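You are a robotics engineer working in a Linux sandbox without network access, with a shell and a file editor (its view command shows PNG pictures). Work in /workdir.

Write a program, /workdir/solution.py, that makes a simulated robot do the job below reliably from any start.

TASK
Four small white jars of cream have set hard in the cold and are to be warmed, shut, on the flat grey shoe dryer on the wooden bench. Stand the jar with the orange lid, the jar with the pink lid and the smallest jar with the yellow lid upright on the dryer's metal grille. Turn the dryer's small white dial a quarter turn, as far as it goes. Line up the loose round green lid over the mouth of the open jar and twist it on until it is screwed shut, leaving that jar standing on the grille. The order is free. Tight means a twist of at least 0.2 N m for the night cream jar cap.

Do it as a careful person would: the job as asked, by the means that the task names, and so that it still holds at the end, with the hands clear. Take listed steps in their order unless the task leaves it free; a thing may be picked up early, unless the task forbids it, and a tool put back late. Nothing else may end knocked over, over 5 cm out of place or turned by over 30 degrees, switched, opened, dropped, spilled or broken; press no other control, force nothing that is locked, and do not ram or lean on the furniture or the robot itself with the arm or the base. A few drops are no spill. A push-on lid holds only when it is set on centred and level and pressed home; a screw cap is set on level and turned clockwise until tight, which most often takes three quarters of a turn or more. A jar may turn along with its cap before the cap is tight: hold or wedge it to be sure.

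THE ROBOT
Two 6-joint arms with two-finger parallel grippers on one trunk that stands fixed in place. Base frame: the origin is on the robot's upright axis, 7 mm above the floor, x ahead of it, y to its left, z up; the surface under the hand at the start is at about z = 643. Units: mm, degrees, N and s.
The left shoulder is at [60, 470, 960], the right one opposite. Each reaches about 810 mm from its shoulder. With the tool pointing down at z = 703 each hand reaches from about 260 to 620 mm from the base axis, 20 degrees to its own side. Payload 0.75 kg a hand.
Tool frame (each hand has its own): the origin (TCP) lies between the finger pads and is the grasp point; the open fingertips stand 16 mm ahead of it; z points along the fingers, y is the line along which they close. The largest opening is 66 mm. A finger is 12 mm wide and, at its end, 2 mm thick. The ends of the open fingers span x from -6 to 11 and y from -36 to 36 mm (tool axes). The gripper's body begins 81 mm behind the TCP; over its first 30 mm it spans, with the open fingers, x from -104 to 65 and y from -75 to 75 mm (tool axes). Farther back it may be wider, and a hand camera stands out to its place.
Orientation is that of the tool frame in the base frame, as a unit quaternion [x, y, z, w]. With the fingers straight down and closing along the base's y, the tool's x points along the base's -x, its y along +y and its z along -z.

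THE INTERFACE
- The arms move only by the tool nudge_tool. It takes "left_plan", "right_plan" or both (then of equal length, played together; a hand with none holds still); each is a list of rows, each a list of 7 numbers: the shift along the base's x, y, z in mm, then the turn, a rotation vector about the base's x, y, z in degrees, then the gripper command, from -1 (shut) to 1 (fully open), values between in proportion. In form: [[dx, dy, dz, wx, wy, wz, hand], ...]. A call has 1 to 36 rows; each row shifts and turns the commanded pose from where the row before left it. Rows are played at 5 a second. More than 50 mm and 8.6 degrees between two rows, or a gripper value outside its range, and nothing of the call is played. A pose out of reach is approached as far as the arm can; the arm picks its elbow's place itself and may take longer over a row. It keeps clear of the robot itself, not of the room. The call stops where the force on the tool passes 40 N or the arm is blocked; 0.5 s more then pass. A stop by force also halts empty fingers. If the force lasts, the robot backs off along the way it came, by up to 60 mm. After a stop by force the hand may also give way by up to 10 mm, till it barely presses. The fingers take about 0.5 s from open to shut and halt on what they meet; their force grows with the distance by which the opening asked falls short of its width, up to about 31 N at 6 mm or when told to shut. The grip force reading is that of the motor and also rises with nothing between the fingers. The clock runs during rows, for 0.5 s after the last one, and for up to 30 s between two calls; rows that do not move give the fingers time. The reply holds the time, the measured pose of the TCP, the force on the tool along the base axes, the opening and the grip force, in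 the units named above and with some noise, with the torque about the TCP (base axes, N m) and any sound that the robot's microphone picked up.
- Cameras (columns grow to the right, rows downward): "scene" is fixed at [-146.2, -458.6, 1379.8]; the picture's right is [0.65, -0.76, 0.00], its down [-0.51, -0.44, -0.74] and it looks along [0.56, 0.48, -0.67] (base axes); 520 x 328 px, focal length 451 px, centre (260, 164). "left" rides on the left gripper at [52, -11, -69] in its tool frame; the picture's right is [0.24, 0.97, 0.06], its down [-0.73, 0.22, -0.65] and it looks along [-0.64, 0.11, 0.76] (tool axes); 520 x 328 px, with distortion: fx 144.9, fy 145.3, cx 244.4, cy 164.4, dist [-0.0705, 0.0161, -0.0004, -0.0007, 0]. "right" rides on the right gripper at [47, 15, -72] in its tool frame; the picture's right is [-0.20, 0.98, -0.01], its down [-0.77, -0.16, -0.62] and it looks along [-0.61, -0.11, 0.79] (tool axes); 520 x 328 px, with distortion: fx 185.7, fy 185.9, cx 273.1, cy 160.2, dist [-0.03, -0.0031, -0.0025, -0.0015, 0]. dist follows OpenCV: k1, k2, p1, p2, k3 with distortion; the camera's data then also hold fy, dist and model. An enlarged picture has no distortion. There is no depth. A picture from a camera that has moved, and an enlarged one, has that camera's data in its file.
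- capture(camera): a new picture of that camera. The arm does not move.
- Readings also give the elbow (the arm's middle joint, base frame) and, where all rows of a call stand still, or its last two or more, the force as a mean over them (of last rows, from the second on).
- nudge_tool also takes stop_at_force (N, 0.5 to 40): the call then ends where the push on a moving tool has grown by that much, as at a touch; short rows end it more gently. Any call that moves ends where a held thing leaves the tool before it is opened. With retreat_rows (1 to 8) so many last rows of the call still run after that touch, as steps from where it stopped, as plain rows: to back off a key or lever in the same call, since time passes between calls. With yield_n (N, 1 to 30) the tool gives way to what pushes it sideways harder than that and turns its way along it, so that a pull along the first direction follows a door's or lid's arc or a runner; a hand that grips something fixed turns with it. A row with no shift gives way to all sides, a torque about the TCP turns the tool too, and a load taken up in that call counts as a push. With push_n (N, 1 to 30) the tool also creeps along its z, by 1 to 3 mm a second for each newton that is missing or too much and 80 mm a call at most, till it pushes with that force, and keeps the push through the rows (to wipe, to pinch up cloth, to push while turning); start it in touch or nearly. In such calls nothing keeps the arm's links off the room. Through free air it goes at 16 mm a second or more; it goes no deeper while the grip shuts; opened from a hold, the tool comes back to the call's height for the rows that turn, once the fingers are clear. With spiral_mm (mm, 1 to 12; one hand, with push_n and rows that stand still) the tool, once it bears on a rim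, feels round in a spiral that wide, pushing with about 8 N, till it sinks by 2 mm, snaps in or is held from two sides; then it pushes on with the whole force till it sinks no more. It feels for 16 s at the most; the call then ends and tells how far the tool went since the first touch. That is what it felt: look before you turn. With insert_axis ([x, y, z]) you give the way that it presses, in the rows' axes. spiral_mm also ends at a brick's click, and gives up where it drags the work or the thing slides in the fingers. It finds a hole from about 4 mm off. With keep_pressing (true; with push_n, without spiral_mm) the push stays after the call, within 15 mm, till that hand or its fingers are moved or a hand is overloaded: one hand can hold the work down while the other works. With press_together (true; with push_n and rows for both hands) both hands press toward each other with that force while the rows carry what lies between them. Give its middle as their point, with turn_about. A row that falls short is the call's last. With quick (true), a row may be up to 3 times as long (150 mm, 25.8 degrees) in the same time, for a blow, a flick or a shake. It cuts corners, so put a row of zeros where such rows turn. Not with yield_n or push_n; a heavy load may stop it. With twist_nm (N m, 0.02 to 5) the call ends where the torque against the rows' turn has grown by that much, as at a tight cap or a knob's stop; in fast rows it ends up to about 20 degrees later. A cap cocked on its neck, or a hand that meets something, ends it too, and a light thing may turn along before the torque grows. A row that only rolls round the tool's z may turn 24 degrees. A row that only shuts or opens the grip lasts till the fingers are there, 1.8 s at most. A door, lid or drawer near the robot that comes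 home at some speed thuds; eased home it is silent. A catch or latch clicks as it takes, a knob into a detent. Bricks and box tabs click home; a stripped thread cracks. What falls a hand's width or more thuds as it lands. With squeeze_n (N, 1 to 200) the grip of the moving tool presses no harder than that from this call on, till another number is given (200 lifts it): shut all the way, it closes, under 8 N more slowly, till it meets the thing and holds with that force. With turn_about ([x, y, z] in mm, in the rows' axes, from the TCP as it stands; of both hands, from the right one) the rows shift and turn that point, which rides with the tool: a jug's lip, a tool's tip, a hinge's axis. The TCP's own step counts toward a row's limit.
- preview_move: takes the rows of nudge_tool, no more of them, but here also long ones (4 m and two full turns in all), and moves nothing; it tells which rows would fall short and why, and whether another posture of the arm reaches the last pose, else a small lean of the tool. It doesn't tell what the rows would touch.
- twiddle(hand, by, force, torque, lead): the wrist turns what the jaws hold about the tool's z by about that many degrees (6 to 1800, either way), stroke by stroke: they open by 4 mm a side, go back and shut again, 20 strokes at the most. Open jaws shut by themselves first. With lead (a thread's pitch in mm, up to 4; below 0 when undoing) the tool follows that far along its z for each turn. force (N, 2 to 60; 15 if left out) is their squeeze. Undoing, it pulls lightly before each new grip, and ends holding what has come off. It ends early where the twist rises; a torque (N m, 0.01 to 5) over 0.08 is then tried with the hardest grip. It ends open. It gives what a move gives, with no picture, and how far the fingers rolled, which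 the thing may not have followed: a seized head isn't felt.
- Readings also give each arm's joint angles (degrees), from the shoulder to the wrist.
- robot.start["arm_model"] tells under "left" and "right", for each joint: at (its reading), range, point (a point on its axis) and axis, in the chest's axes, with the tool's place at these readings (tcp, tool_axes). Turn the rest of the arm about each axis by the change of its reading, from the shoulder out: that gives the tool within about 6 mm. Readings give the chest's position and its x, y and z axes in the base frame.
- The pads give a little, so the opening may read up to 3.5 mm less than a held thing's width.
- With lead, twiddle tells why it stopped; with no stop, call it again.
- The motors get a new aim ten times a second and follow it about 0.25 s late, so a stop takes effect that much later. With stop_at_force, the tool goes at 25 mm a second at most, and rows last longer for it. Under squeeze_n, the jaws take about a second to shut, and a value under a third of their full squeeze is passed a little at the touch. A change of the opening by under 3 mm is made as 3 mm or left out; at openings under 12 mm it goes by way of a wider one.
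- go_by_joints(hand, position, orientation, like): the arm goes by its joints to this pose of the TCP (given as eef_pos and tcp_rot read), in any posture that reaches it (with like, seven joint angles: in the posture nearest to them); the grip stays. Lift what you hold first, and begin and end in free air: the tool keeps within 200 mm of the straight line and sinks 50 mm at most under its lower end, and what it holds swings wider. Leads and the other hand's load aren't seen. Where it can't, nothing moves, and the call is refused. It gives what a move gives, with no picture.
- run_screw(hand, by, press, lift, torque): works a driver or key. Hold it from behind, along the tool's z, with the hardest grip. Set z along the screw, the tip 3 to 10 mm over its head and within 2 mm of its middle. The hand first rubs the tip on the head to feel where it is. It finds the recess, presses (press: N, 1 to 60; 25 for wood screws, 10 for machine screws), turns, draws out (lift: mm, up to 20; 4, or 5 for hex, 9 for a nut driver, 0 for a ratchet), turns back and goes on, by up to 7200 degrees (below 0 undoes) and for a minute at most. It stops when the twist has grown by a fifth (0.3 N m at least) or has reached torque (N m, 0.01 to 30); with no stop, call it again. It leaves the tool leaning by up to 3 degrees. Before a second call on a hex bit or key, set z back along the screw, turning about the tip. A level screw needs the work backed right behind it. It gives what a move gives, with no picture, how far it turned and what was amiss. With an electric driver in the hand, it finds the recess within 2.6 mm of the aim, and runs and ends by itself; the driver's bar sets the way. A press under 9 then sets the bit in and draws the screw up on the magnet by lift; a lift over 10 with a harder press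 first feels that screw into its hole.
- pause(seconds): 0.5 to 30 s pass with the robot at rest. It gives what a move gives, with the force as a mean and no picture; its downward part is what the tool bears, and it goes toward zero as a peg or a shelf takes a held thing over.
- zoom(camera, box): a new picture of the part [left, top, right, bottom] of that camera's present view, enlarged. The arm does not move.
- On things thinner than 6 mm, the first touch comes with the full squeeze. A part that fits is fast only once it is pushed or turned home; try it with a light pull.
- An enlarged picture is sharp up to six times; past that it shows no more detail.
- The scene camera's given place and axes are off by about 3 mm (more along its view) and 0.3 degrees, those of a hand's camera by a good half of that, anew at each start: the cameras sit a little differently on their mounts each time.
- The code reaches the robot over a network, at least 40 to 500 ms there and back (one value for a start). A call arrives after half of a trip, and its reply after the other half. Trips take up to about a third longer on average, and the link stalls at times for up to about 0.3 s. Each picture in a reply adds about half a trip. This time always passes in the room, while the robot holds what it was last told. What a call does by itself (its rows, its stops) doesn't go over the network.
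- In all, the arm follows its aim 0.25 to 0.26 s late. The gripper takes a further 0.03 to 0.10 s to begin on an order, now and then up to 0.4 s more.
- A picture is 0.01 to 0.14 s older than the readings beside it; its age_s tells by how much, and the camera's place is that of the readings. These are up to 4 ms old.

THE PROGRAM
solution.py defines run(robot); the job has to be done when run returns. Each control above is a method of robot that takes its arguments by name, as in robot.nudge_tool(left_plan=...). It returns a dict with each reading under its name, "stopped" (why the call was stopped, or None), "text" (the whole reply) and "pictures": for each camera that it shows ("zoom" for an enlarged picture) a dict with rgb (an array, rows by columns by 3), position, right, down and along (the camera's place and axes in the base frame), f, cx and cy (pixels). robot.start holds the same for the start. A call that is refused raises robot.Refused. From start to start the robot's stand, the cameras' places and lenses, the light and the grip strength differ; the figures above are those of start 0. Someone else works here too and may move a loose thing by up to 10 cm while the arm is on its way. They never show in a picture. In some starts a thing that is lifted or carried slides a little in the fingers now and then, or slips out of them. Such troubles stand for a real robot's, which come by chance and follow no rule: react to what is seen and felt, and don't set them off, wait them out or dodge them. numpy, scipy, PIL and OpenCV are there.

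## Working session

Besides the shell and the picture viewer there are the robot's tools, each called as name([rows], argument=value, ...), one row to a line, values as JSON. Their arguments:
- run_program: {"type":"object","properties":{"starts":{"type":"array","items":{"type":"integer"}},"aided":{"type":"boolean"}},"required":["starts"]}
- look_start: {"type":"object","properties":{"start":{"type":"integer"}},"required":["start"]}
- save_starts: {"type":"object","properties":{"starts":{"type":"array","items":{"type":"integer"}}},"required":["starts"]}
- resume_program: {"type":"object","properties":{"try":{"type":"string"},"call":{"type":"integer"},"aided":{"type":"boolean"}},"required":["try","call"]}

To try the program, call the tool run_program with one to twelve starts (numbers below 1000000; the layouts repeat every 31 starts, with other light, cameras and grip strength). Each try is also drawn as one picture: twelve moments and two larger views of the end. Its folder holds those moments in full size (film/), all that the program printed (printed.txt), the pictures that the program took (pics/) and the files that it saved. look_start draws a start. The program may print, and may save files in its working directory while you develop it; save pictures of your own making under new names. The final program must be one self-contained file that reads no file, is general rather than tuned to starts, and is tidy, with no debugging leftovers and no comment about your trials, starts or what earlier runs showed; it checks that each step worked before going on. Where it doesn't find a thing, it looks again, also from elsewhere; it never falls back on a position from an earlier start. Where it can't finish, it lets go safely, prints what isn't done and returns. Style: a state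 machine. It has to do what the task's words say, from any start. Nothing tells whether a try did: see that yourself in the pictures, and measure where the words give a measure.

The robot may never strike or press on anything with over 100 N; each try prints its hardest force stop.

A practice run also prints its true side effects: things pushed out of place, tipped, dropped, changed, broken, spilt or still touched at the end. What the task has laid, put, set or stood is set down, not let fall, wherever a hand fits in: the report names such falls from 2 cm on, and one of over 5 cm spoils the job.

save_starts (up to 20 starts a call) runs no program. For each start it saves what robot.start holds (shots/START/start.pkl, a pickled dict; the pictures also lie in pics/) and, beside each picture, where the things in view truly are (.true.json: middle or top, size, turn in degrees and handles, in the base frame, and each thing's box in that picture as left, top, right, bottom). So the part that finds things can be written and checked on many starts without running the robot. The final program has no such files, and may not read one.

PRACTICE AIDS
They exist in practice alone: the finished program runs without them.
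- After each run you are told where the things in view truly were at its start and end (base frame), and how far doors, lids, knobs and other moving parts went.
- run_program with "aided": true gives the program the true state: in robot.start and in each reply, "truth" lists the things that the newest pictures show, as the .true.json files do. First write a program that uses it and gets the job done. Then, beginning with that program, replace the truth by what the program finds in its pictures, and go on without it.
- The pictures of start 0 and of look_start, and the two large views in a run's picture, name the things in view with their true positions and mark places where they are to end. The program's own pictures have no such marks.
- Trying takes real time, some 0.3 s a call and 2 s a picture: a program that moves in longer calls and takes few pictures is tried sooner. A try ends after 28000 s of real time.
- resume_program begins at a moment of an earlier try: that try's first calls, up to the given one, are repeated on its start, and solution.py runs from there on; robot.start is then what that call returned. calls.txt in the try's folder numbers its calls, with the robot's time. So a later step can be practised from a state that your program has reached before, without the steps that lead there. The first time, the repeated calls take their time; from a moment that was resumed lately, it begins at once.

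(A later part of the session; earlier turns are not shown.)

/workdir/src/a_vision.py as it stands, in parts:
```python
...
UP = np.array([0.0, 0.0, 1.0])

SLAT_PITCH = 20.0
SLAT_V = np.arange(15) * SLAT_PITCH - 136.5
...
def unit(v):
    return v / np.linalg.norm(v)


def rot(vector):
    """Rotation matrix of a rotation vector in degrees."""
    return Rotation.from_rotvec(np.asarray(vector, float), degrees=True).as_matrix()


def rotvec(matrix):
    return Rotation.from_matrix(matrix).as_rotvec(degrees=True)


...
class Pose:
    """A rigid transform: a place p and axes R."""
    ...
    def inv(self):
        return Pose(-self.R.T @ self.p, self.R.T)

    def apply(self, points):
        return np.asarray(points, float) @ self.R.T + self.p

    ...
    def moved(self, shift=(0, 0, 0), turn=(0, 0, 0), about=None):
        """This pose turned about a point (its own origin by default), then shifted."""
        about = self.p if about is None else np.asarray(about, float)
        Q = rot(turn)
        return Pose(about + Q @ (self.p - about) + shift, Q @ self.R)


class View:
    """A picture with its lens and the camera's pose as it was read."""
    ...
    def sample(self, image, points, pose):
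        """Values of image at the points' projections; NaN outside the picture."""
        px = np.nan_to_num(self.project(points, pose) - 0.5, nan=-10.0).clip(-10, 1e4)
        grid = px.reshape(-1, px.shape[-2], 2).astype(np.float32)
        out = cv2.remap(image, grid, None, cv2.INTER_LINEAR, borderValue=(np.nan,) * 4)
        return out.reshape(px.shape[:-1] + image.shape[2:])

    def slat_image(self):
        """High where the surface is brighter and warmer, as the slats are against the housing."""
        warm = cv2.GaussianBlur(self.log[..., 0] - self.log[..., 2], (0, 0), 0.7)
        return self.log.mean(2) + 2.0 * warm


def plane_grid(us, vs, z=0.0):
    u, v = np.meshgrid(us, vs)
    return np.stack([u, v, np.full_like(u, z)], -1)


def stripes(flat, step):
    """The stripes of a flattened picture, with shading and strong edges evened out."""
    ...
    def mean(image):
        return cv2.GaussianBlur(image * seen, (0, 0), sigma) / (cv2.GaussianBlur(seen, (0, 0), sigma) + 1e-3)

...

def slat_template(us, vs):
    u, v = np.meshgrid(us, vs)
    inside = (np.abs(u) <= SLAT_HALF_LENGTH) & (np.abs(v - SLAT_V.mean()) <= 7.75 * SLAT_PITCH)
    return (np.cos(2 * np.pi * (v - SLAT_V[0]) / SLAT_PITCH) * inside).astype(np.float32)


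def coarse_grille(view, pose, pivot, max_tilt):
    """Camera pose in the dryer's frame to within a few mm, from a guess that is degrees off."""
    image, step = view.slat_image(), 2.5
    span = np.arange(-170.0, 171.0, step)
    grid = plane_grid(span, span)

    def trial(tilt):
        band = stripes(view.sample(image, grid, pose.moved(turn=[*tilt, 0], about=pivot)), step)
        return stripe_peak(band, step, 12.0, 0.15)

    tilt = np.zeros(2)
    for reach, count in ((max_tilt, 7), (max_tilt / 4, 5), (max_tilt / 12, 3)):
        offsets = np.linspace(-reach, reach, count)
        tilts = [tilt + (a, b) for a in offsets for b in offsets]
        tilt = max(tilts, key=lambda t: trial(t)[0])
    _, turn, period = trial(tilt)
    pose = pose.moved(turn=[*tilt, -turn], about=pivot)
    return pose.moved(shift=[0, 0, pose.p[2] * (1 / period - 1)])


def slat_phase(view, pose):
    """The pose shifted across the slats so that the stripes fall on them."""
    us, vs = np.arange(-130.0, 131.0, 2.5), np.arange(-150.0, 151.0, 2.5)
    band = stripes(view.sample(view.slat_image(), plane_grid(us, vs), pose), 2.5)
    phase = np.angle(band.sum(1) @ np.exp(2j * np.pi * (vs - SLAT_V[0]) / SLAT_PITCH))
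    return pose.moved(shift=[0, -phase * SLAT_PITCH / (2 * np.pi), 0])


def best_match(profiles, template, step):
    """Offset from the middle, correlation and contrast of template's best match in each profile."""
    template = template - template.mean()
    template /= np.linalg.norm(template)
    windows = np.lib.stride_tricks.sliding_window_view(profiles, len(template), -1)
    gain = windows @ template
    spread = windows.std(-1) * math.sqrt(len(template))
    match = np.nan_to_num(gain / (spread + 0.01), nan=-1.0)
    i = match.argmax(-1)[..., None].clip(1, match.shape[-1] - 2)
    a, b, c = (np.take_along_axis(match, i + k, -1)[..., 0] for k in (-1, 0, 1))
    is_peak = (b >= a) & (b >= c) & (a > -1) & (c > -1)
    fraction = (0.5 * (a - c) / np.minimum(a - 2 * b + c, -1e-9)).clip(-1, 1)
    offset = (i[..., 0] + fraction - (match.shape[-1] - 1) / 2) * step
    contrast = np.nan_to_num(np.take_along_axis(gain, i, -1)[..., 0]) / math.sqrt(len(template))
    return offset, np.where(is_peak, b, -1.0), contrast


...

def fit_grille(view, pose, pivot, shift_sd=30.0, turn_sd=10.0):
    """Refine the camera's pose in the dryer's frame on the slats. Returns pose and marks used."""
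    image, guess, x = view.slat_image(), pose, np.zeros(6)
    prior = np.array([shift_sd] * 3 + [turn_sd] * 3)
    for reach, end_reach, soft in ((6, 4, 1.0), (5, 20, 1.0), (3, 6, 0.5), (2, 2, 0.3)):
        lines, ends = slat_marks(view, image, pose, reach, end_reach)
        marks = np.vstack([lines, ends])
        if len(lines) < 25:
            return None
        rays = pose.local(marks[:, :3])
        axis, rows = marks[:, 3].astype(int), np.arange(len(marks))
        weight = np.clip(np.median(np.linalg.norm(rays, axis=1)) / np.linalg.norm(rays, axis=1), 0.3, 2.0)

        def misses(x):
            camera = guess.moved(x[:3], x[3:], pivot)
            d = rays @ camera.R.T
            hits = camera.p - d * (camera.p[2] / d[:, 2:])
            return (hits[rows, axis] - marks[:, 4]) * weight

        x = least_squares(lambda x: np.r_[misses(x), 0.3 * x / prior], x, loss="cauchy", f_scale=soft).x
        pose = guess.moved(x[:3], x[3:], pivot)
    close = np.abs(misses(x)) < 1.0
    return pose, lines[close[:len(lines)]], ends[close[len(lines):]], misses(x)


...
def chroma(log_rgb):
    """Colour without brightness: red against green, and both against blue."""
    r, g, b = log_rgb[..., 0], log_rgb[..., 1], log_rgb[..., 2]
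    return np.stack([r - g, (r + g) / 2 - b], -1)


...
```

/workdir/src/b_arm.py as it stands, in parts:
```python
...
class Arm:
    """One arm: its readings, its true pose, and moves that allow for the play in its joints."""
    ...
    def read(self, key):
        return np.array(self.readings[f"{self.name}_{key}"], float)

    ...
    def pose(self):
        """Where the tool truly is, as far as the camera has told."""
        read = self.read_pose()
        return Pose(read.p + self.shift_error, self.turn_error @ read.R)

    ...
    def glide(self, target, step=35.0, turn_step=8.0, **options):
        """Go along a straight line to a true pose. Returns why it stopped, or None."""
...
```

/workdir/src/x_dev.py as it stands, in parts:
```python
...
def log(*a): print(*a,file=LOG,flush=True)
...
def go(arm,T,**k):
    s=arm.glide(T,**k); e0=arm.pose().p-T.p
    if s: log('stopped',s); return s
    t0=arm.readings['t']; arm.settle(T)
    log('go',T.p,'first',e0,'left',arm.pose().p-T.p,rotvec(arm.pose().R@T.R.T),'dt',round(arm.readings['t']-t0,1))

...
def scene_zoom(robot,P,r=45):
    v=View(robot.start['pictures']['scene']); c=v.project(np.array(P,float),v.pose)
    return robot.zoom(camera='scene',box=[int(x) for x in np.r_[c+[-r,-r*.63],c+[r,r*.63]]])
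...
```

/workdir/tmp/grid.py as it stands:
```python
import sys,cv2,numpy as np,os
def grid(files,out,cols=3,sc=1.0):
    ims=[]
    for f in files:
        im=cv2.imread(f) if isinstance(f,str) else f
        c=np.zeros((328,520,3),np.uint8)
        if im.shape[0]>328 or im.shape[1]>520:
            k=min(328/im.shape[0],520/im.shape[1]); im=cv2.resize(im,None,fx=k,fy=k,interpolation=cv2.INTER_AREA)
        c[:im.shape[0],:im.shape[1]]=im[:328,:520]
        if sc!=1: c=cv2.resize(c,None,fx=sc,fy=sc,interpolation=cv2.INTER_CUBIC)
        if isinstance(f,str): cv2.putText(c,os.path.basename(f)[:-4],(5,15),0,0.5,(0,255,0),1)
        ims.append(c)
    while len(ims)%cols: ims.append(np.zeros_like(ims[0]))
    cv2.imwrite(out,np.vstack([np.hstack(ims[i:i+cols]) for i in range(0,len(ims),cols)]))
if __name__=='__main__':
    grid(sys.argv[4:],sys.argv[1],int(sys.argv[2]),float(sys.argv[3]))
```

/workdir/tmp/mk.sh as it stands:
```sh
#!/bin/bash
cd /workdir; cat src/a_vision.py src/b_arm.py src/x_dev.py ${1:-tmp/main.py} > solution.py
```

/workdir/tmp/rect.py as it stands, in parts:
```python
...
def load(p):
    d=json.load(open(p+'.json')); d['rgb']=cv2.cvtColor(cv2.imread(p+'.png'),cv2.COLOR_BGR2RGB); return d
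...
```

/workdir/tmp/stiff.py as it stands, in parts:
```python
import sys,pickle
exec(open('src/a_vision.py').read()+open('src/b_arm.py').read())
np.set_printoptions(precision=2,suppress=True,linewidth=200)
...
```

```bash
cd /workdir && cat > tmp/lay.py <<'EOF'
import json,numpy as np,pickle,glob
def truth(s):
    T={}
    for c in('left','right','scene'):
        for t in json.load(open(f'shots/{s}/pics/000_{c}.true.json'))['things']: T[t['name']]=t
    return T
if __name__=='__main__':
  for s in range(31):
    T=truth(s); g=T['shoe dryer grille']; y=np.radians(g['yaw']); R=np.array([[np.cos(y),-np.sin(y)],[np.sin(y),np.cos(y)]]); o=np.array(g['top'][:2])
    sh=[np.array([60,470]),np.array([60,-470])]
    out=f"{s:2d} y{int(g['yaw'])} L{((sh[0]-o)@R).astype(int)} R{((sh[1]-o)@R).astype(int)}"
    for n,k in(('face cream jar cap','P'),('night cream jar','J'),('night cream jar cap','G'),('shoe dryer dial','D'),('chest rub jar cap','O'),('lip balm jar cap','Y')):
        if n not in T: out+=f' {k}:--'; continue
        p=np.array(T[n]['centre'][:2]); out+=f" {k}:{int(np.linalg.norm(p-sh[0]))}/{int(np.linalg.norm(p-sh[1]))}"
    print(out)
EOF
python3 tmp/lay.py | sed 's/  */ /g'; python3 tmp/grid.py tmp/g.png 4 0.75 $(for s in 1 2 3 4 5 6 7 8 9 10 11 12 13 14 15 16; do echo shots/$s/pics/000_scene.png; done)
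```

```text
 0 y-85 L[-556 -384] R[ 379 -466] P:450/677 J:558/590 G:708/471 D:790/406 O:890/340 Y:939/454
 1 y-83 L[-549 -366] R[ 383 -481] P:428/677 J:542/603 G:695/485 D:778/421 O:885/377 Y:919/485
 2 y-89 L[-596 -409] R[ 343 -426] P:494/621 J:605/537 G:755/417 D:838/353 O:955/302 Y:982/424
 3 y-86 L[-580 -324] R[ 357 -389] P:438/616 J:549/528 G:707/397 D:793/327 O:895/271 Y:935/370
 4 y-93 L[-554 -445] R[ 384 -396] P:485/636 J:589/553 G:733/420 D:811/348 O:907/293 Y:952/377
 5 y-47 L[-209 -421] R[ 477 -1062] P:315/1165 J:350/1115 G:444/1043 D:503/997 O:597/956 Y:647/1061
 6 y-129 L[-385 -958] R[ 344 -366] P:873/595 J:916/504 G:986/372 D:1023/303 O:1088/247 Y:1163/343
 7 y-91 L[-673 -575] R[ 266 -559] P:673/647 J:763/578 G:902/497 D:976/457 O:1071/429 Y:1137/551
 8 y-130 L[ -339 -1009] R[ 380 -405] P:-- J:950/554 G:1010/424 D:1042/354 O:1098/288 Y:1185/395
 9 y-93 L[-705 -552] R[ 233 -503] P:674/581 J:774/516 G:915/431 D:992/395 O:1088/390 Y:1140/484
10 y-88 L[-668 -556] R[ 270 -589] P:644/664 J:748/607 G:888/526 D:962/486 O:1065/456 Y:1120/577
11 y-89 L[-714 -579] R[ 225 -596] P:694/639 J:797/586 G:938/518 D:1013/486 O:-- Y:--
12 y-129 L[-329 -929] R[ 401 -337] P:837/639 J:871/539 G:933/394 D:967/313 O:1021/245 Y:1111/347
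13 y-40 L[-157 -431] R[ 446 -1151] P:323/1224 J:345/1181 G:416/1114 D:467/1072 O:548/1042 Y:621/1143
14 y-84 L[-588 -330] R[ 346 -428] P:450/625 J:560/539 G:718/420 D:805/357 O:906/318 Y:953/424
15 y-96 L[-760 -603] R[ 174 -505] P:746/535 J:848/483 G:991/420 D:1066/396 O:1152/394 Y:1204/504
16 y-139 L[ -294 -1158] R[ 322 -449] P:-- J:1085/536 G:1132/424 D:1154/366 O:-- Y:--
17 y-87 L[-786 -469] R[ 152 -518] P:699/541 J:799/484 G:952/427 D:1034/408 O:1141/408 Y:1181/531
18 y-95 L[-604 -410] R[ 331 -328] P:500/569 J:611/473 G:763/336 D:845/264 O:958/216 Y:997/312
19 y-96 L[-675 -613] R[ 259 -515] P:700/608 J:790/540 G:925/454 D:998/413 O:1102/392 Y:--
20 y-89 L[-716 -487] R[ 223 -503] P:641/578 J:748/509 G:897/430 D:977/395 O:1067/389 Y:--
21 y-94 L[-588 -451] R[ 348 -385] P:525/605 J:621/517 G:767/388 D:846/321 O:934/260 Y:984/366
22 y-131 L[ -458 -1087] R[ 250 -471] P:1014/571 J:1062/500 G:1134/408 D:1172/368 O:1223/340 Y:1303/447
23 y-130 L[-383 -986] R[ 336 -382] P:887/592 J:941/505 G:1010/378 D:1045/311 O:1095/251 Y:1194/365
24 y-86 L[-550 -350] R[ 386 -416] P:426/653 J:535/566 G:689/437 D:773/366 O:872/293 Y:915/425
25 y-88 L[-618 -380] R[ 320 -413] P:495/592 J:609/512 G:763/392 D:846/331 O:958/276 Y:991/403
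26 y-88 L[-565 -429] R[ 374 -462] P:485/662 J:590/584 G:735/465 D:815/400 O:907/349 Y:949/449
27 y-130 L[-381 -975] R[ 338 -371] P:888/592 J:930/500 G:999/372 D:1035/304 O:1077/244 Y:1186/369
28 y-86 L[-565 -354] R[ 372 -420] P:442/643 J:549/556 G:705/430 D:790/363 O:905/312 Y:929/421
29 y-90 L[-613 -405] R[ 327 -406] P:521/598 J:617/510 G:769/390 D:852/328 O:961/291 Y:984/401
30 y-90 L[-561 -445] R[ 379 -446] P:492/652 J:596/577 G:740/454 D:819/389 O:914/339 Y:978/439
```

View /workdir/tmp/g.png

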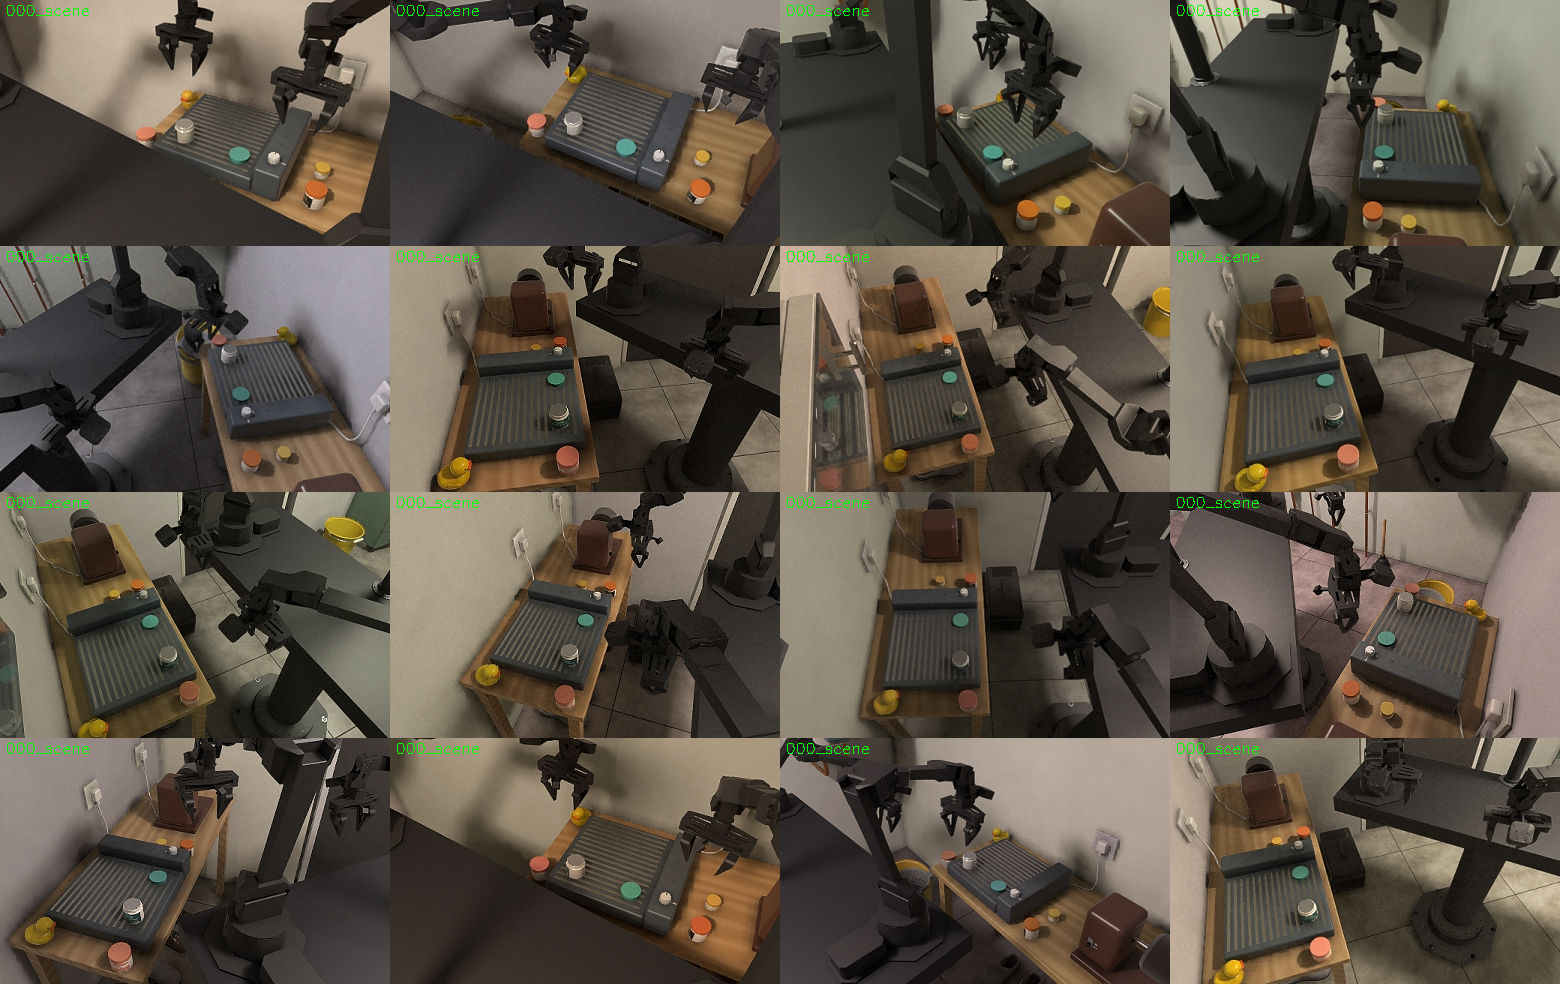

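```bash
cd /workdir && cat > tmp/e4.py <<'EOF'
def run(robot):
    rd=dict(robot.start); arms={h:Arm(robot,h,rd) for h in('left','right')}
    arm=arms['left']; sv=View(robot.start['pictures']['scene'])
    p=np.array([380,170,900.]); c=p+[25,25,60]; d=unit(c-sv.pose.p)
    z=unit(-UP+d*d[2]); out=[]
    arms['right'].glide(arms['right'].pose().moved([-100,-200,80]))
    for a in (0,45,90,135,180):
        x=rot(-z*a)@(-d); R=np.column_stack([x,np.cross(z,x),z])
        go(arm,Pose(p,R)); r=scene_zoom(robot,p-z*70,115); out.append((r['pictures']['zoom'],arm.pose().p,arm.pose().R))
    pickle.dump(out,open('o.pkl','wb'))
EOF
bash tmp/mk.sh tmp/e4.py
python3 - <<'EOF'
import pickle,numpy as np,sys
sys.path.insert(0,'src')
from a_vision import *
M={'left':[],'right':[]}
for s in range(40):
    S=pickle.load(open(f'shots/{s}/start.pkl','rb'))
    for h in M:
        P=Pose(S[h+'_eef_pos'],Rotation.from_quat(S[h+'_tcp_rot']).as_matrix()); v=View(S['pictures'][h]); m=P.inv()@v.pose
        M[h].append(np.r_[m.p,m.R[:,2],v.f[0],S[h+'_eef_pos']])
np.set_printoptions(precision=2,suppress=True,linewidth=150)
for h in M: print(h,np.min(M[h],0),np.max(M[h],0),sep='\n')
print(S['arm_model']['left']['range'])
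EOF
```

```text
left
[ 44.64 -19.31 -74.68  -0.65   0.09   0.75 136.6  266.   -51.8  853.5 ]
[ 57.03  -6.91 -69.07  -0.51   0.23   0.85 220.1  417.2  460.1  996.3 ]
right
[  43.93    6.52  -74.91   -0.64   -0.22    0.75  136.1   174.1  -809.4   863.7 ]
[ 55.92  19.82 -68.85  -0.5   -0.08   0.85 246.3  469.    28.8  989.  ]
[[-175.0, 175.0], [-104.0, 70.0], [0.0, 0.0], [2.0, 178.0], [-175.0, 175.0], [-105.0, 126.0], [-175.0, 175.0]]
```

run_program(starts=[0])

```text
start 0: the program crashed; ended at 6 s after 4 calls; force stops 0; side effects: none; picture: runs/015_start0/film.png
truly, at the start (base frame, mm): chest rub jar middle [382.0, -360.0, 668.0], turned -165.0 degrees; shoe dryer grille top [492.0, -51.0, 693.0], turned -85.0 degrees; lip balm jar middle [501.0, -360.0, 657.0], turned -158.0 degrees; face cream jar middle [363.0, 136.0, 667.0], turned -175.0 degrees; shoe dryer dial middle [398.0, -245.0, 742.0], turned to 0.0 degrees (shut 0.0, open 90.0); night cream jar middle [390.0, 20.0, 720.0], turned -175.0 degrees; face cream jar cap middle [363.0, 136.0, 689.0], turned -175.0 degrees; chest rub jar cap middle [382.0, -360.0, 691.0], turned -165.0 degrees; lip balm jar cap middle [501.0, -360.0, 669.0], turned -158.0 degrees; shoe polisher switch middle [441.0, -527.0, 733.0], slid to -0.0 (shut 0.0, open 12.0); shoe dryer plug middle [738.0, -311.0, 843.0], turned -85.0 degrees; shoe polisher middle [526.0, -620.0, 743.0], turned -85.0 degrees; night cream jar cap middle [405.0, -149.0, 699.0], turned -175.0 degrees; shoe dryer cord middle [712.0, -298.0, 699.0]; shoe dryer middle [495.0, -86.0, 688.0], turned -85.0 degrees; rubber duck middle [629.0, 146.0, 680.0], turned -175.0 degrees
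truly, at the end (base frame, mm): chest rub jar middle [382.0, -360.0, 668.0], turned -165.0 degrees; shoe dryer grille top [492.0, -51.0, 693.0], turned -85.0 degrees; lip balm jar middle [501.0, -360.0, 657.0], turned -158.0 degrees; face cream jar middle [363.0, 136.0, 667.0], turned -175.0 degrees; shoe dryer dial middle [398.0, -245.0, 742.0], turned to 0.0 degrees (shut 0.0, open 90.0); night cream jar middle [390.0, 20.0, 720.0], turned -175.0 degrees; face cream jar cap middle [363.0, 136.0, 689.0], turned -175.0 degrees; shoe polisher switch middle [441.0, -527.0, 733.0], slid to -0.0 (shut 0.0, open 12.0); shoe polisher middle [526.0, -620.0, 743.0], turned -85.0 degrees; polisher brush middle [532.0, -695.0, 778.0], turned to 0.0 degrees (shut 0.0, open 360.0); chest rub jar cap middle [382.0, -360.0, 691.0], turned -165.0 degrees; rubber duck middle [629.0, 146.0, 680.0], turned -175.0 degrees; lip balm jar cap middle [501.0, -360.0, 669.0], turned -158.0 degrees; shoe dryer middle [495.0, -86.0, 688.0], turned -85.0 degrees; night cream jar cap middle [405.0, -149.0, 699.0], turned -175.0 degrees; shoe polisher plug middle [771.0, -700.0, 843.0], turned -85.0 degrees
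truly, parts that move: shoe dryer dial turns from 0 (shut) to 90 (open) degrees: 0 at the start, 0 to 0 on the way, 0 at the end; shoe polisher switch slides from 0 (shut) to 12 (open) mm: -0 at the start, -0 to -0 on the way, -0 at the end; polisher brush turns from 0 (shut) to 360 (open) degrees: 0 at the start, 0 to 0 on the way, 0 at the end
Traceback (most recent call last):
  File "solution.py", line 566, in run
    go(arm,Pose(p,R)); r=scene_zoom(robot,p-z*70,115); out.append((r['pictures']['zoom'],arm.pose().p,arm.pose().R))
                         ~~~~~~~~~~^^^^^^^^^^^^^^^^^^
  File "solution.py", line 552, in scene_zoom
    return robot.zoom(camera='scene',box=[int(x) for x in np.r_[c+[-r,-r*.63],c+[r,r*.63]]])
           ~~~~~~~~~~^^^^^^^^^^^^^^^^^^^^^^^^^^^^^^^^^^^^^^^^^^^^^^^^^^^^^^^^^^^^^^^^^^^^^^^
Refused: -37 is not a number from 0 to 328
```

```bash
cd /workdir && sed -i "s/box=\[int(x) for x in np.r_\[c+\[-r,-r\*.63\],c+\[r,r\*.63\]\]\]/box=[int(x) for x in np.clip(np.r_[c+[-r,-r*.63],c+[r,r*.63]],0,[520,328,520,328])]/" src/x_dev.py && sed -i 's/p=np.array(\[380,170,900.\])/p=np.array([420,90,850.])/' tmp/e4.py && bash tmp/mk.sh tmp/e4.py && grep -n "np.clip(np.r_" solution.py | head -2
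```

```text
552:    return robot.zoom(camera='scene',box=[int(x) for x in np.clip(np.r_[c+[-r,-r*.63],c+[r,r*.63]],0,[520,328,520,328])])
```

run_program(starts=[0], aided=true)

```text
start 0: the program ran to its end; ended at 41 s after 35 calls; force stops 0; side effects: none; picture: runs/016_start0/film.png
truly, at the start (base frame, mm): chest rub jar middle [382.0, -360.0, 668.0], turned -165.0 degrees; shoe dryer grille top [492.0, -51.0, 693.0], turned -85.0 degrees; lip balm jar middle [501.0, -360.0, 657.0], turned -158.0 degrees; face cream jar middle [363.0, 136.0, 667.0], turned -175.0 degrees; shoe dryer dial middle [398.0, -245.0, 742.0], turned to 0.0 degrees (shut 0.0, open 90.0); night cream jar middle [390.0, 20.0, 720.0], turned -175.0 degrees; face cream jar cap middle [363.0, 136.0, 689.0], turned -175.0 degrees; chest rub jar cap middle [382.0, -360.0, 691.0], turned -165.0 degrees; lip balm jar cap middle [501.0, -360.0, 669.0], turned -158.0 degrees; shoe polisher switch middle [441.0, -527.0, 733.0], slid to -0.0 (shut 0.0, open 12.0); shoe dryer plug middle [738.0, -311.0, 843.0], turned -85.0 degrees; shoe polisher middle [526.0, -620.0, 743.0], turned -85.0 degrees; night cream jar cap middle [405.0, -149.0, 699.0], turned -175.0 degrees; shoe dryer cord middle [712.0, -298.0, 699.0]; shoe dryer middle [495.0, -86.0, 688.0], turned -85.0 degrees; rubber duck middle [629.0, 146.0, 680.0], turned -175.0 degrees
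truly, at the end (base frame, mm): chest rub jar middle [382.0, -360.0, 668.0], turned -165.0 degrees; shoe dryer grille top [492.0, -51.0, 693.0], turned -85.0 degrees; lip balm jar middle [501.0, -360.0, 657.0], turned -158.0 degrees; face cream jar middle [363.0, 136.0, 667.0], turned -175.0 degrees; shoe dryer dial middle [398.0, -245.0, 742.0], turned to 0.0 degrees (shut 0.0, open 90.0); night cream jar middle [390.0, 20.0, 720.0], turned -175.0 degrees; face cream jar cap middle [363.0, 136.0, 689.0], turned -175.0 degrees; shoe polisher switch middle [441.0, -527.0, 733.0], slid to -0.0 (shut 0.0, open 12.0); shoe dryer middle [495.0, -86.0, 688.0], turned -85.0 degrees; rubber duck middle [629.0, 146.0, 680.0], turned -175.0 degrees; shoe polisher middle [526.0, -620.0, 743.0], turned -85.0 degrees; night cream jar cap middle [405.0, -149.0, 699.0], turned -175.0 degrees; polisher brush middle [532.0, -695.0, 778.0], turned to 0.0 degrees (shut 0.0, open 360.0); chest rub jar cap middle [382.0, -360.0, 691.0], turned -165.0 degrees; lip balm jar cap middle [501.0, -360.0, 669.0], turned -158.0 degrees; shoe polisher plug middle [771.0, -700.0, 843.0], turned -85.0 degrees
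truly, parts that move: shoe dryer dial turns from 0 (shut) to 90 (open) degrees: 0 at the start, 0 to 0 on the way, 0 at the end; shoe polisher switch slides from 0 (shut) to 12 (open) mm: -0 at the start, -0 to -0 on the way, -0 at the end; polisher brush turns from 0 (shut) to 360 (open) degrees: 0 at the start, 0 to 0 on the way, 0 at the end
```

```bash
cd /workdir && cat runs/016_start0/log.txt; cat > tmp/sil.py <<'EOF'
import pickle,sys,cv2,numpy as np
sys.path.insert(0,'src')
from a_vision import *
out=pickle.load(open('runs/016_start0/o.pkl','rb')); ims=[]
for (pic,p,R),a in zip(out,(0,45,90,135,180)):
    v=View(pic); T=Pose(p,R)
    d=T.R.T@unit(p-v.pose.p); h=unit(np.cross(d,[0,0,1]))
    s,z=np.meshgrid(np.arange(-130,130,.5),np.arange(-200,40,.5))
    pts=T.apply(s[...,None]*h+z[...,None]*[0,0,1])
    im=np.nan_to_num(v.sample(v.rgb.astype('f4'),pts,v.pose)); im=(255*(im/255)**.55).clip(0,255).astype('u1').copy()
    for t in range(-120,130,40):
        cv2.line(im,((t+130)*2,0),((t+130)*2,479),(0,255,0),1); cv2.putText(im,str(t),((t+130)*2+2,475),0,.4,(255,255,0))
    for t in range(-200,40,40):
        cv2.line(im,(0,(t+200)*2),(519,(t+200)*2),(0,255,0),1); cv2.putText(im,str(t),(0,(t+200)*2-2),0,.4,(255,255,0))
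    cv2.putText(im,'right='+str(h.round(2)),(150,15),0,.5,(255,0,0),2); ims.append(im)
ims.append(0*im)
cv2.imwrite('tmp/g.png',np.vstack([np.hstack(ims[:3]),np.hstack(ims[3:])])[...,::-1])
EOF
python3 tmp/sil.py
```

```text
go [420.  90. 850.] first [-0.2  0.6 -0.1] left [-0.3  0.1 -1. ] [ 0.2 -0.1  0.3] dt 1.1
go [420.  90. 850.] first [-1.   0.7 -2.1] left [ 0.6 -0.3  0.8] [-0.3 -0.  -0.1] dt 6.6
go [420.  90. 850.] first [-2.1  1.6  0.3] left [-0.4  0.8  0.2] [0.3 0.3 0.1] dt 1.1
go [420.  90. 850.] first [ 2.  -0.7  1.1] left [ 0.   4.1 -4.6] [-11.6 -10.3 -24.2] dt 9.1
go [420.  90. 850.] first [ 0.6  4.5 -4.4] left [-1.2 11.3 -7.1] [-26.6 -27.2 -60.1] dt 8.9
```

View /workdir/tmp/g.png

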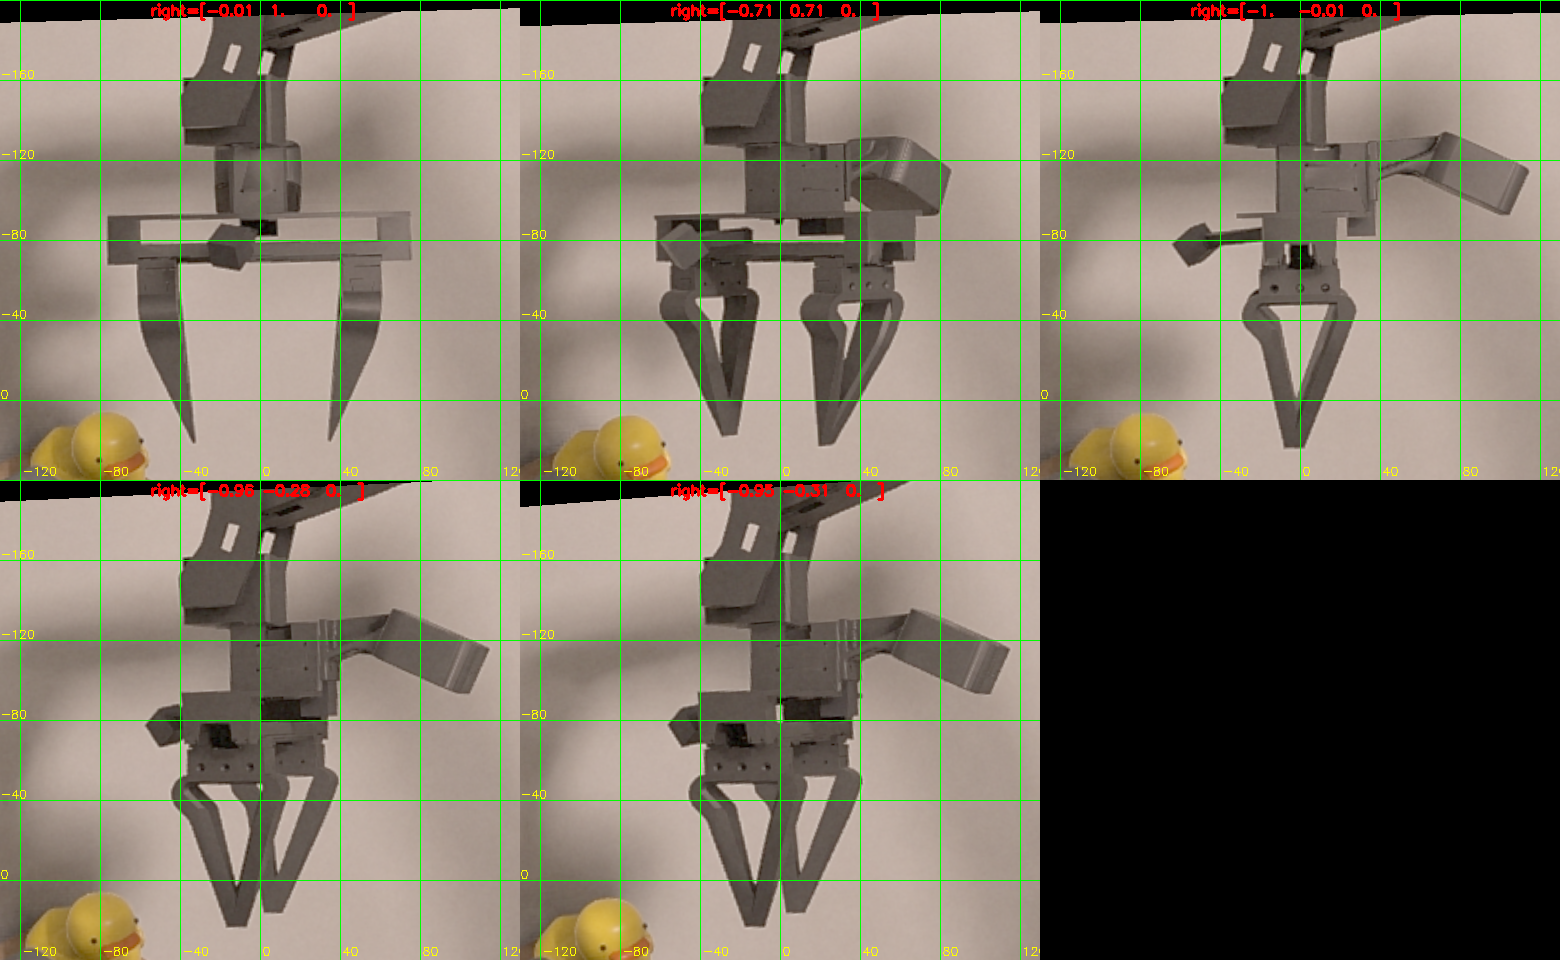

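```bash
cd /workdir && cat > tmp/col.py <<'EOF'
import pickle,sys,cv2,numpy as np
sys.path.insert(0,'src'); sys.path.insert(0,'tmp')
from a_vision import *
from lay import truth
np.set_printoptions(precision=2,suppress=True,linewidth=170)
A={}
for s in range(40):
    S=pickle.load(open(f'shots/{s}/start.pkl','rb')); T=truth(s); g=T['shoe dryer grille']; D=Pose(g['top'],rot([0,0,g['yaw']]))
    v=View(S['pictures']['scene']); im=np.dstack([chroma(v.log),v.log.mean(2)])
    def col(P): 
        x=v.sample(im,np.array(P,float).reshape(1,-1,3),v.pose)[0]; return np.nanmedian(x,0)
    sl=col(D.apply(plane_grid(np.arange(-110,111,10.),SLAT_V))); ho=col(D.apply(plane_grid(np.arange(-110,111,10.),SLAT_V[:-1]+10)))
    A.setdefault('housing abs',[]).append(ho); ref=(sl+ho)/2
    A.setdefault('slat',[]).append(sl-ref)
    A.setdefault('bench',[]).append(col(D.apply(plane_grid(np.arange(350,420,10.),np.arange(-100,100,10.),-50)))-ref)
    for n in('face cream jar cap','chest rub jar cap','lip balm jar cap','night cream jar cap','rubber duck','night cream jar','shoe dryer dial'):
        if n in T and 'box' in T[n]:
            h={'rubber duck':0,'night cream jar':27,'shoe dryer dial':8}.get(n,6)
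            A.setdefault(n,[]).append(col(np.array(T[n]['centre'])+plane_grid(np.linspace(-7,7,5),np.linspace(-7,7,5),h))-ref)
for n,a in A.items():
    a=np.array(a); a=a[np.isfinite(a).all(1)]; print(f'{n:22s}',len(a),*[np.percentile(a[:,k],[0,10,50,90,100]) for k in range(3)])
pickle.dump(A,open('tmp/col.pkl','wb'))
im=np.full((700,900,3),255,'u1')
cols={'face cream jar cap':(255,0,255),'chest rub jar cap':(0,90,255),'lip balm jar cap':(0,200,220),'night cream jar cap':(0,160,0),'rubber duck':(0,0,0),'bench':(200,100,0),'night cream jar':(160,160,160)}
for n,c in cols.items():
    for a in A[n]:
        if np.isfinite(a).all(): cv2.circle(im,(int(350+a[0]*400),int(620-a[1]*280)),4,c,-1)
for t in np.arange(-.75,1.3,.25): cv2.putText(im,f'{t:.2f}',(int(335+t*400),695),0,.4,(0,0,0))
for t in np.arange(0,2.3,.25): cv2.putText(im,f'{t:.2f}',(0,int(624-t*280)),0,.4,(0,0,0))
cv2.imwrite('tmp/g.png',im)
EOF
python3 tmp/col.py 2>&1 | grep -v Warn
```

```text
housing abs            40 [-0.08 -0.04  0.02  0.08  0.16] [-0.07 -0.01  0.08  0.16  0.25] [3.97 4.12 4.3  4.49 4.61]
slat                   40 [-0.03 -0.02  0.02  0.04  0.04] [-0.05 -0.03  0.03  0.06  0.08] [-0.18 -0.11  0.09  0.16  0.28]
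bench                  40 [0.04 0.18 0.22 0.27 0.34] [-0.01  0.29  0.4   0.47  0.57] [-0.48 -0.14  0.26  0.38  0.62]
face cream jar cap     38 [0.35 0.38 0.43 0.5  0.56] [0.23 0.28 0.36 0.46 0.52] [-0.12  0.09  0.43  0.67  0.75]
chest rub jar cap      38 [0.47 0.48 0.56 0.63 0.7 ] [0.54 0.6  0.86 1.03 1.16] [-0.28  0.08  0.29  0.34  0.58]
lip balm jar cap       35 [0.11 0.16 0.2  0.23 0.3 ] [0.34 0.63 0.78 0.95 1.05] [-0.54  0.24  0.46  0.55  0.73]
night cream jar cap    39 [-0.61 -0.57 -0.49 -0.44 -0.37] [-0.32 -0.24 -0.21 -0.16 -0.11] [0.06 0.31 0.42 0.51 0.71]
rubber duck            15 [0.05 0.1  0.2  0.3  0.35] [0.05 0.19 1.21 1.41 1.82] [-1.26 -1.14 -0.3   0.03  0.42]
night cream jar        40 [0.   0.01 0.02 0.03 0.04] [-0.03 -0.02  0.01  0.03  0.04] [0.07 0.19 0.36 0.48 0.56]
shoe dryer dial        40 [-0.    0.01  0.02  0.03  0.15] [-0.04 -0.03  0.    0.02  0.22] [0.26 0.6  0.9  0.99 1.1 ]
```

View /workdir/tmp/g.png

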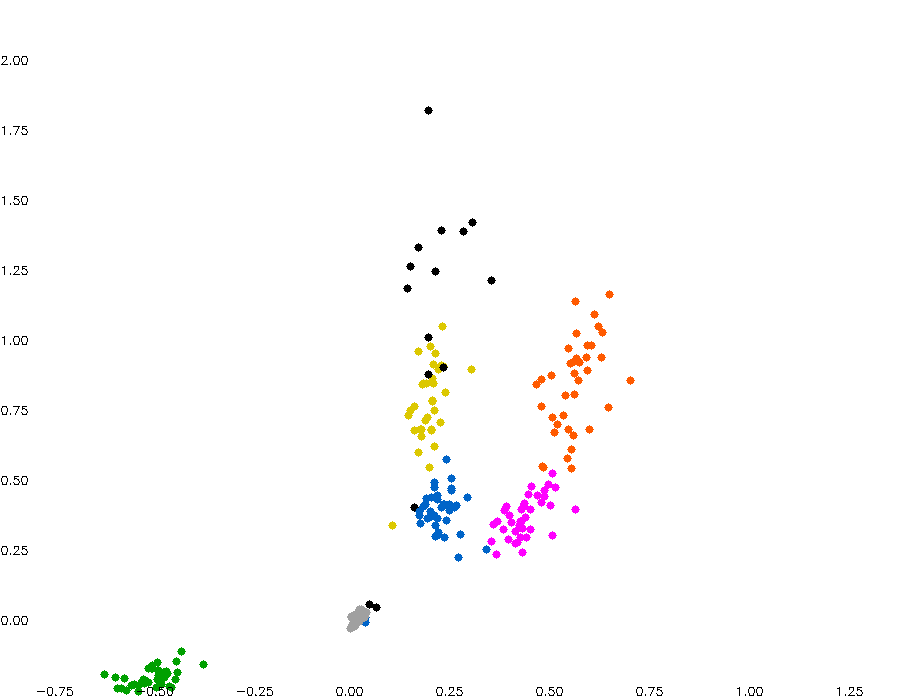

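```bash
cd /workdir && cp src/a_vision.py tmp/a_vision_old.py && cp src/b_arm.py tmp/b_arm_old.py && python3 - <<'EOF'
s=open('src/a_vision.py').read()
a=s.index("def slat_template"); b=s.index("def coarse_grille")
s=s[:a]+s[b:]
a=s.index("def slat_phase"); b=s.index("def best_match")
s=s[:a]+'''def spot_dryer(view):
    """Rough pose of the grille, from the strongest patch of stripes at about its height."""
    step = 4.0
    xs, ys = np.arange(100.0, 1100.0, step), np.arange(-1100.0, 1100.0, step)
    grid = plane_grid(xs, ys, GRILLE_HEIGHT)
    band = stripes(view.sample(view.slat_image(), grid, view.pose), step)
    best = (0.0,)
    for yaw in np.arange(-180.0, 0.0, 3.0):
        across = rot([0, 0, yaw])[:, 1]
        phase = (grid @ across * 2 * np.pi / SLAT_PITCH).astype(np.float32)
        power = np.hypot(*(cv2.blur(band * wave(phase), (50, 50)) for wave in (np.cos, np.sin)))
        i = np.unravel_index(power.argmax(), power.shape)
        if power[i] > best[0]:
            best = power[i], grid[i], yaw + (0.0 if grid[i] @ across > 0 else 180.0)
    return Pose(best[1], rot([0, 0, best[2]])) if best[0] > 0.1 else None


def place_slats(view, pose, reach):
    """The camera's pose shifted along the grille so that all the stripes fall on slats."""
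    step = 2.0
    us, vs = np.arange(-130.0, 131.0, step), np.arange(-146.0, 154.0, step)
    wide = [np.arange(t[0] - reach, t[-1] + reach + 1, step) for t in (us, vs)]
    flat = view.sample(view.slat_image(), plane_grid(*wide), pose)
    band, seen = stripes(flat, step), np.isfinite(flat).astype(np.float32)
    wave = np.tile(np.cos(2 * np.pi * (vs - SLAT_V[0]) / SLAT_PITCH)[:, None], len(us)).astype(np.float32)
    match, cover = (cv2.matchTemplate(a, b, cv2.TM_CCORR) for a, b in ((band, wave), (seen, wave * wave)))
    score = match - 0.5 * match.max() / cover.max() * cover
    shifts = plane_grid(*[np.arange(-reach, reach + 1, step)] * 2)
    score -= 0.01 * score.max() * np.linalg.norm(shifts, axis=-1) / SLAT_PITCH
    return pose.moved(-shifts[np.unravel_index(score.argmax(), score.shape)])


'''+s[b:]
s=s.replace("SLAT_PITCH = 20.0","GRILLE_HEIGHT = 700.0\nSLAT_PITCH = 20.0")
s=s.replace('''    tilt = np.zeros(2)
    for reach, count in ((max_tilt, 7), (max_tilt / 4, 5), (max_tilt / 12, 3)):''','''    tilt = np.zeros(2)
    for reach, count in ((max_tilt, 7), (max_tilt / 4, 5), (max_tilt / 12, 3)) if max_tilt else ():''')
s=s.replace("def fit_grille(view, pose, pivot, shift_sd=30.0, turn_sd=10.0):","def fit_grille(view, pose, pivot, prior):")
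s=s.replace("    prior = np.array([shift_sd] * 3 + [turn_sd] * 3)\n","")
open('src/a_vision.py','w').write(s)
EOF
cat > tmp/t1.py <<'EOF'
import pickle,sys,cv2,numpy as np,time
sys.path.insert(0,'src'); sys.path.insert(0,'tmp')
from a_vision import *
from lay import truth
np.set_printoptions(precision=1,suppress=True,linewidth=170)
for s in range(40):
    S=pickle.load(open(f'shots/{s}/start.pkl','rb')); T=truth(s); g=T['shoe dryer grille']; D=Pose(g['top'],rot([0,0,g['yaw']]))
    v=View(S['pictures']['scene']); t0=time.time()
    D0=spot_dryer(v)
    c=D0.inv()@v.pose; c=coarse_grille(v,c,np.zeros(3),0); c1=place_slats(v,c,80.); 
    r=fit_grille(v,c1,np.zeros(3),np.array([30,30,30,.1,.1,10]))
    def e(c): 
        E=D.inv()@v.pose@c.inv(); return np.r_[E.p,rotvec(E.R)[2]]
    print(s,e(D0.inv()@v.pose).round(),e(c1).round(),(e(r[0]),len(r[1]),len(r[2])) if r else None,round(time.time()-t0,1))
EOF
python3 tmp/t1.py | sed 's/array//; s/\. / /g; s/  */ /g'
```

```text
0 [24 30 7 1.] [-1 2 -4 -1.] (([ 1 , -1.5, 0.7, -0.3]), 293, 26) 0.2
1 [26 38 7 -1.] [ 6 -10 16 -0.] (([ 4 , -5.2, 13.1, 0 ]), 288, 23) 0.2
2 [30 35 8 -1.] [ 2 6 -4 -0.] (([ 3.1, -2.4, 6 , 0.3]), 289, 25) 0.2
3 [ 19 -49 3 -1.] [-11 -1 -6 -0.] (([-13.7, -0.8, -7.5, -1.3]), 242, 16) 0.2
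4 [14 49 6 0.] [-16 -5 -4 0.] (([-16 , -6.5, 0.2, 0.2]), 309, 12) 0.2
5 [-1 35 -8 -1.] [ 5 5 4 -0.] (([ 0.9, 6.2, -0.8, 0 ]), 319, 19) 0.2
6 [-4 41 -4 0.] [-8 19 -4 0.] (([-5.9, 18.8, -0.6, -0 ]), 279, 16) 0.2
7 [-26 60 -9 1.] [-4 -0 8 0.] (([-2.4, 0.1, 7.3, -0.1]), 307, 13) 0.2
8 [ 3 35 -7 1.] [-3 -5 3 0.] (([ 2.5, -4.8, 0.2, 0.2]), 303, 17) 0.2
9 [-26 56 -2 0.] [ 2 14 -2 0.] (([ 1.2, 13.9, 1.3, -0.3]), 292, 15) 0.2
10 [-29 57 -5 1.] [ 0 -1 -5 -1.] (([-0.7, -4.3, 1.2, -0.4]), 285, 14) 0.2
11 [-33 61 -5 -1.] [-7 -1 9 -0.] (([-2.3, -0.2, 0.3, 0.1]), 315, 25) 0.2
12 [-14 26 -6 0.] [-2 -0 5 0.] (([-5.4, -0.8, 2.5, -0.2]), 314, 20) 0.2
13 [14 55 -6 -2.] [ 9 -1 -17 -1.] (([ 0.8, -7.5, -6.1, -0.9]), 280, 18) 0.2
14 [23 40 2 0.] [ -2 -17 2 1.] (([ -1.1, -20.5, 7.2, 0.7]), 290, 25) 0.2
15 [18 49 -2 0.] [-2 11 -2 0.] (([-7.5, 16.1, -8.2, -0.8]), 283, 17) 0.2
16 [ -3 37 -10 1.] [-5 1 2 0.] (([-4 , 0.2, 1 , 0.2]), 313, 24) 0.2
17 [16 57 -1 0.] [-9 -0 -1 -1.] (([-7.6, -2.5, 1.7, -0.7]), 285, 17) 0.2
18 [18 22 4 -1.] [-10 3 -6 1.] (([-9 , 0.9, -3.5, -0.5]), 266, 17) 0.2
19 [-11 51 -3 0.] [-5 -1 -3 0.] (([-5.6, -3.6, 0.3, -0.9]), 290, 10) 0.2
20 [-29 65 -1 -1.] [-1 2 -1 -0.] (([-0.8, 0.8, 4.5, -0.1]), 300, 15) 0.2
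21 [29 25 10 1.] [ 3 -3 -1 0.] (([ 2.7, -3.5, -1.5, 0.5]), 298, 24) 0.2
22 [ 5 46 -7 2.] [ 5 8 -7 1.] (([2.5, 7.5, 0.4, 0.6]), 315, 20) 0.2
23 [ 6 46 -7 1.] [-2 22 4 0.] (([-2.6, 21.8, 6.9, -0 ]), 280, 23) 0.2
24 [ 22 -46 10 -1.] [-8 -2 0 -0.] (([-8.3, -1.1, 0.5, -0.4]), 261, 17) 0.2
25 [-32 75 1 1.] [-0 27 1 0.] (([ 4.3, 23.5, 7.7, -0.1]), 164, 12) 0.2
26 [13 39 5 1.] [-1 -5 5 0.] (([-2.6, -2.4, 2.4, 0.2]), 288, 9) 0.2
27 [-5 30 -3 1.] [-1 22 -3 0.] (([-2.2, 20.9, -1.1, 0.5]), 296, 26) 0.2
28 [ -7 -29 7 -1.] [ -1 -13 7 -0.] (([-6.1, -9.7, 2.8, -0.4]), 254, 16) 0.2
29 [ 9 -70 8 0.] [ 7 -22 8 0.] (([ -5.8, -17.4, -1.1, -0.4]), 175, 11) 0.2
30 [17 38 7 0.] [ 4 -24 7 1.] (([-14 , -15.7, -2 , -0.7]), 274, 11) 0.2
31 [13 43 7 1.] [-11 3 -2 0.] (([-14.4, 2.1, 0.3, -0.2]), 266, 12) 0.2
32 [-15 67 7 -1.] [ -3 25 -10 -0.] (([ 2.6, 24.3, -2.1, -0.1]), 258, 24) 0.2
33 [-34 65 8 2.] [-6 5 8 0.] (([-0.8, 5.4, 1 , 0.4]), 302, 15) 0.2
34 [25 42 3 -1.] [-1 0 3 -0.] (([-1.3, 1.7, 1.4, -0.4]), 291, 28) 0.2
35 [19 41 6 0.] [ 1 7 -2 0.] (([-1.7, 9.6, -4.4, -0.5]), 291, 10) 0.2
36 [-3 26 -8 -1.] [-5 4 -8 -0.] (([ 0.6, -4.1, 3.1, 0.6]), 296, 25) 0.2
37 [ 2 40 -4 0.] [-12 2 -4 0.] (([-1.7, 2.3, -3.5, 0.2]), 269, 11) 0.2
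38 [14 64 -9 1.] [-2 -2 2 0.] (([-5.3, -1.1, 0.4, 0.2]), 312, 14) 0.2
39 [-2 41 -7 1.] [-3 5 -7 1.] (([-5.3, 3.1, -2.4, 0.8]), 301, 17) 0.2
```

```bash
cd /workdir && cat > tmp/t2.py <<'EOF'
import pickle,sys,cv2,numpy as np,time
sys.path.insert(0,'src'); sys.path.insert(0,'tmp')
from a_vision import *
from lay import truth
ims=[]
for s in (6,23,25,14,30,1):
    S=pickle.load(open(f'shots/{s}/start.pkl','rb')); T=truth(s); g=T['shoe dryer grille']; D=Pose(g['top'],rot([0,0,g['yaw']]))
    v=View(S['pictures']['scene']); D0=spot_dryer(v)
    c=D0.inv()@v.pose; c=coarse_grille(v,c,np.zeros(3),0); c1=place_slats(v,c,80.); 
    r=fit_grille(v,c1,np.zeros(3),np.array([30,30,30,.1,.1,10]))
    G=plane_grid(np.arange(-240,280,1.),np.arange(210,-210,-1.))
    im=np.nan_to_num(v.sample(v.rgb.astype('f4'),G,r[0])); im=(im*1.6).clip(0,255).astype('u1').copy()
    for vv in SLAT_V:
        for u in(-130,130): cv2.circle(im,(240+u,int(210-vv)),2,(0,255,0),-1)
    ims.append(im)
cv2.imwrite('tmp/g.png',np.vstack([np.hstack(ims[:3]),np.hstack(ims[3:])])[...,::-1])
EOF
python3 tmp/t2.py
```

```text
(no output)
```

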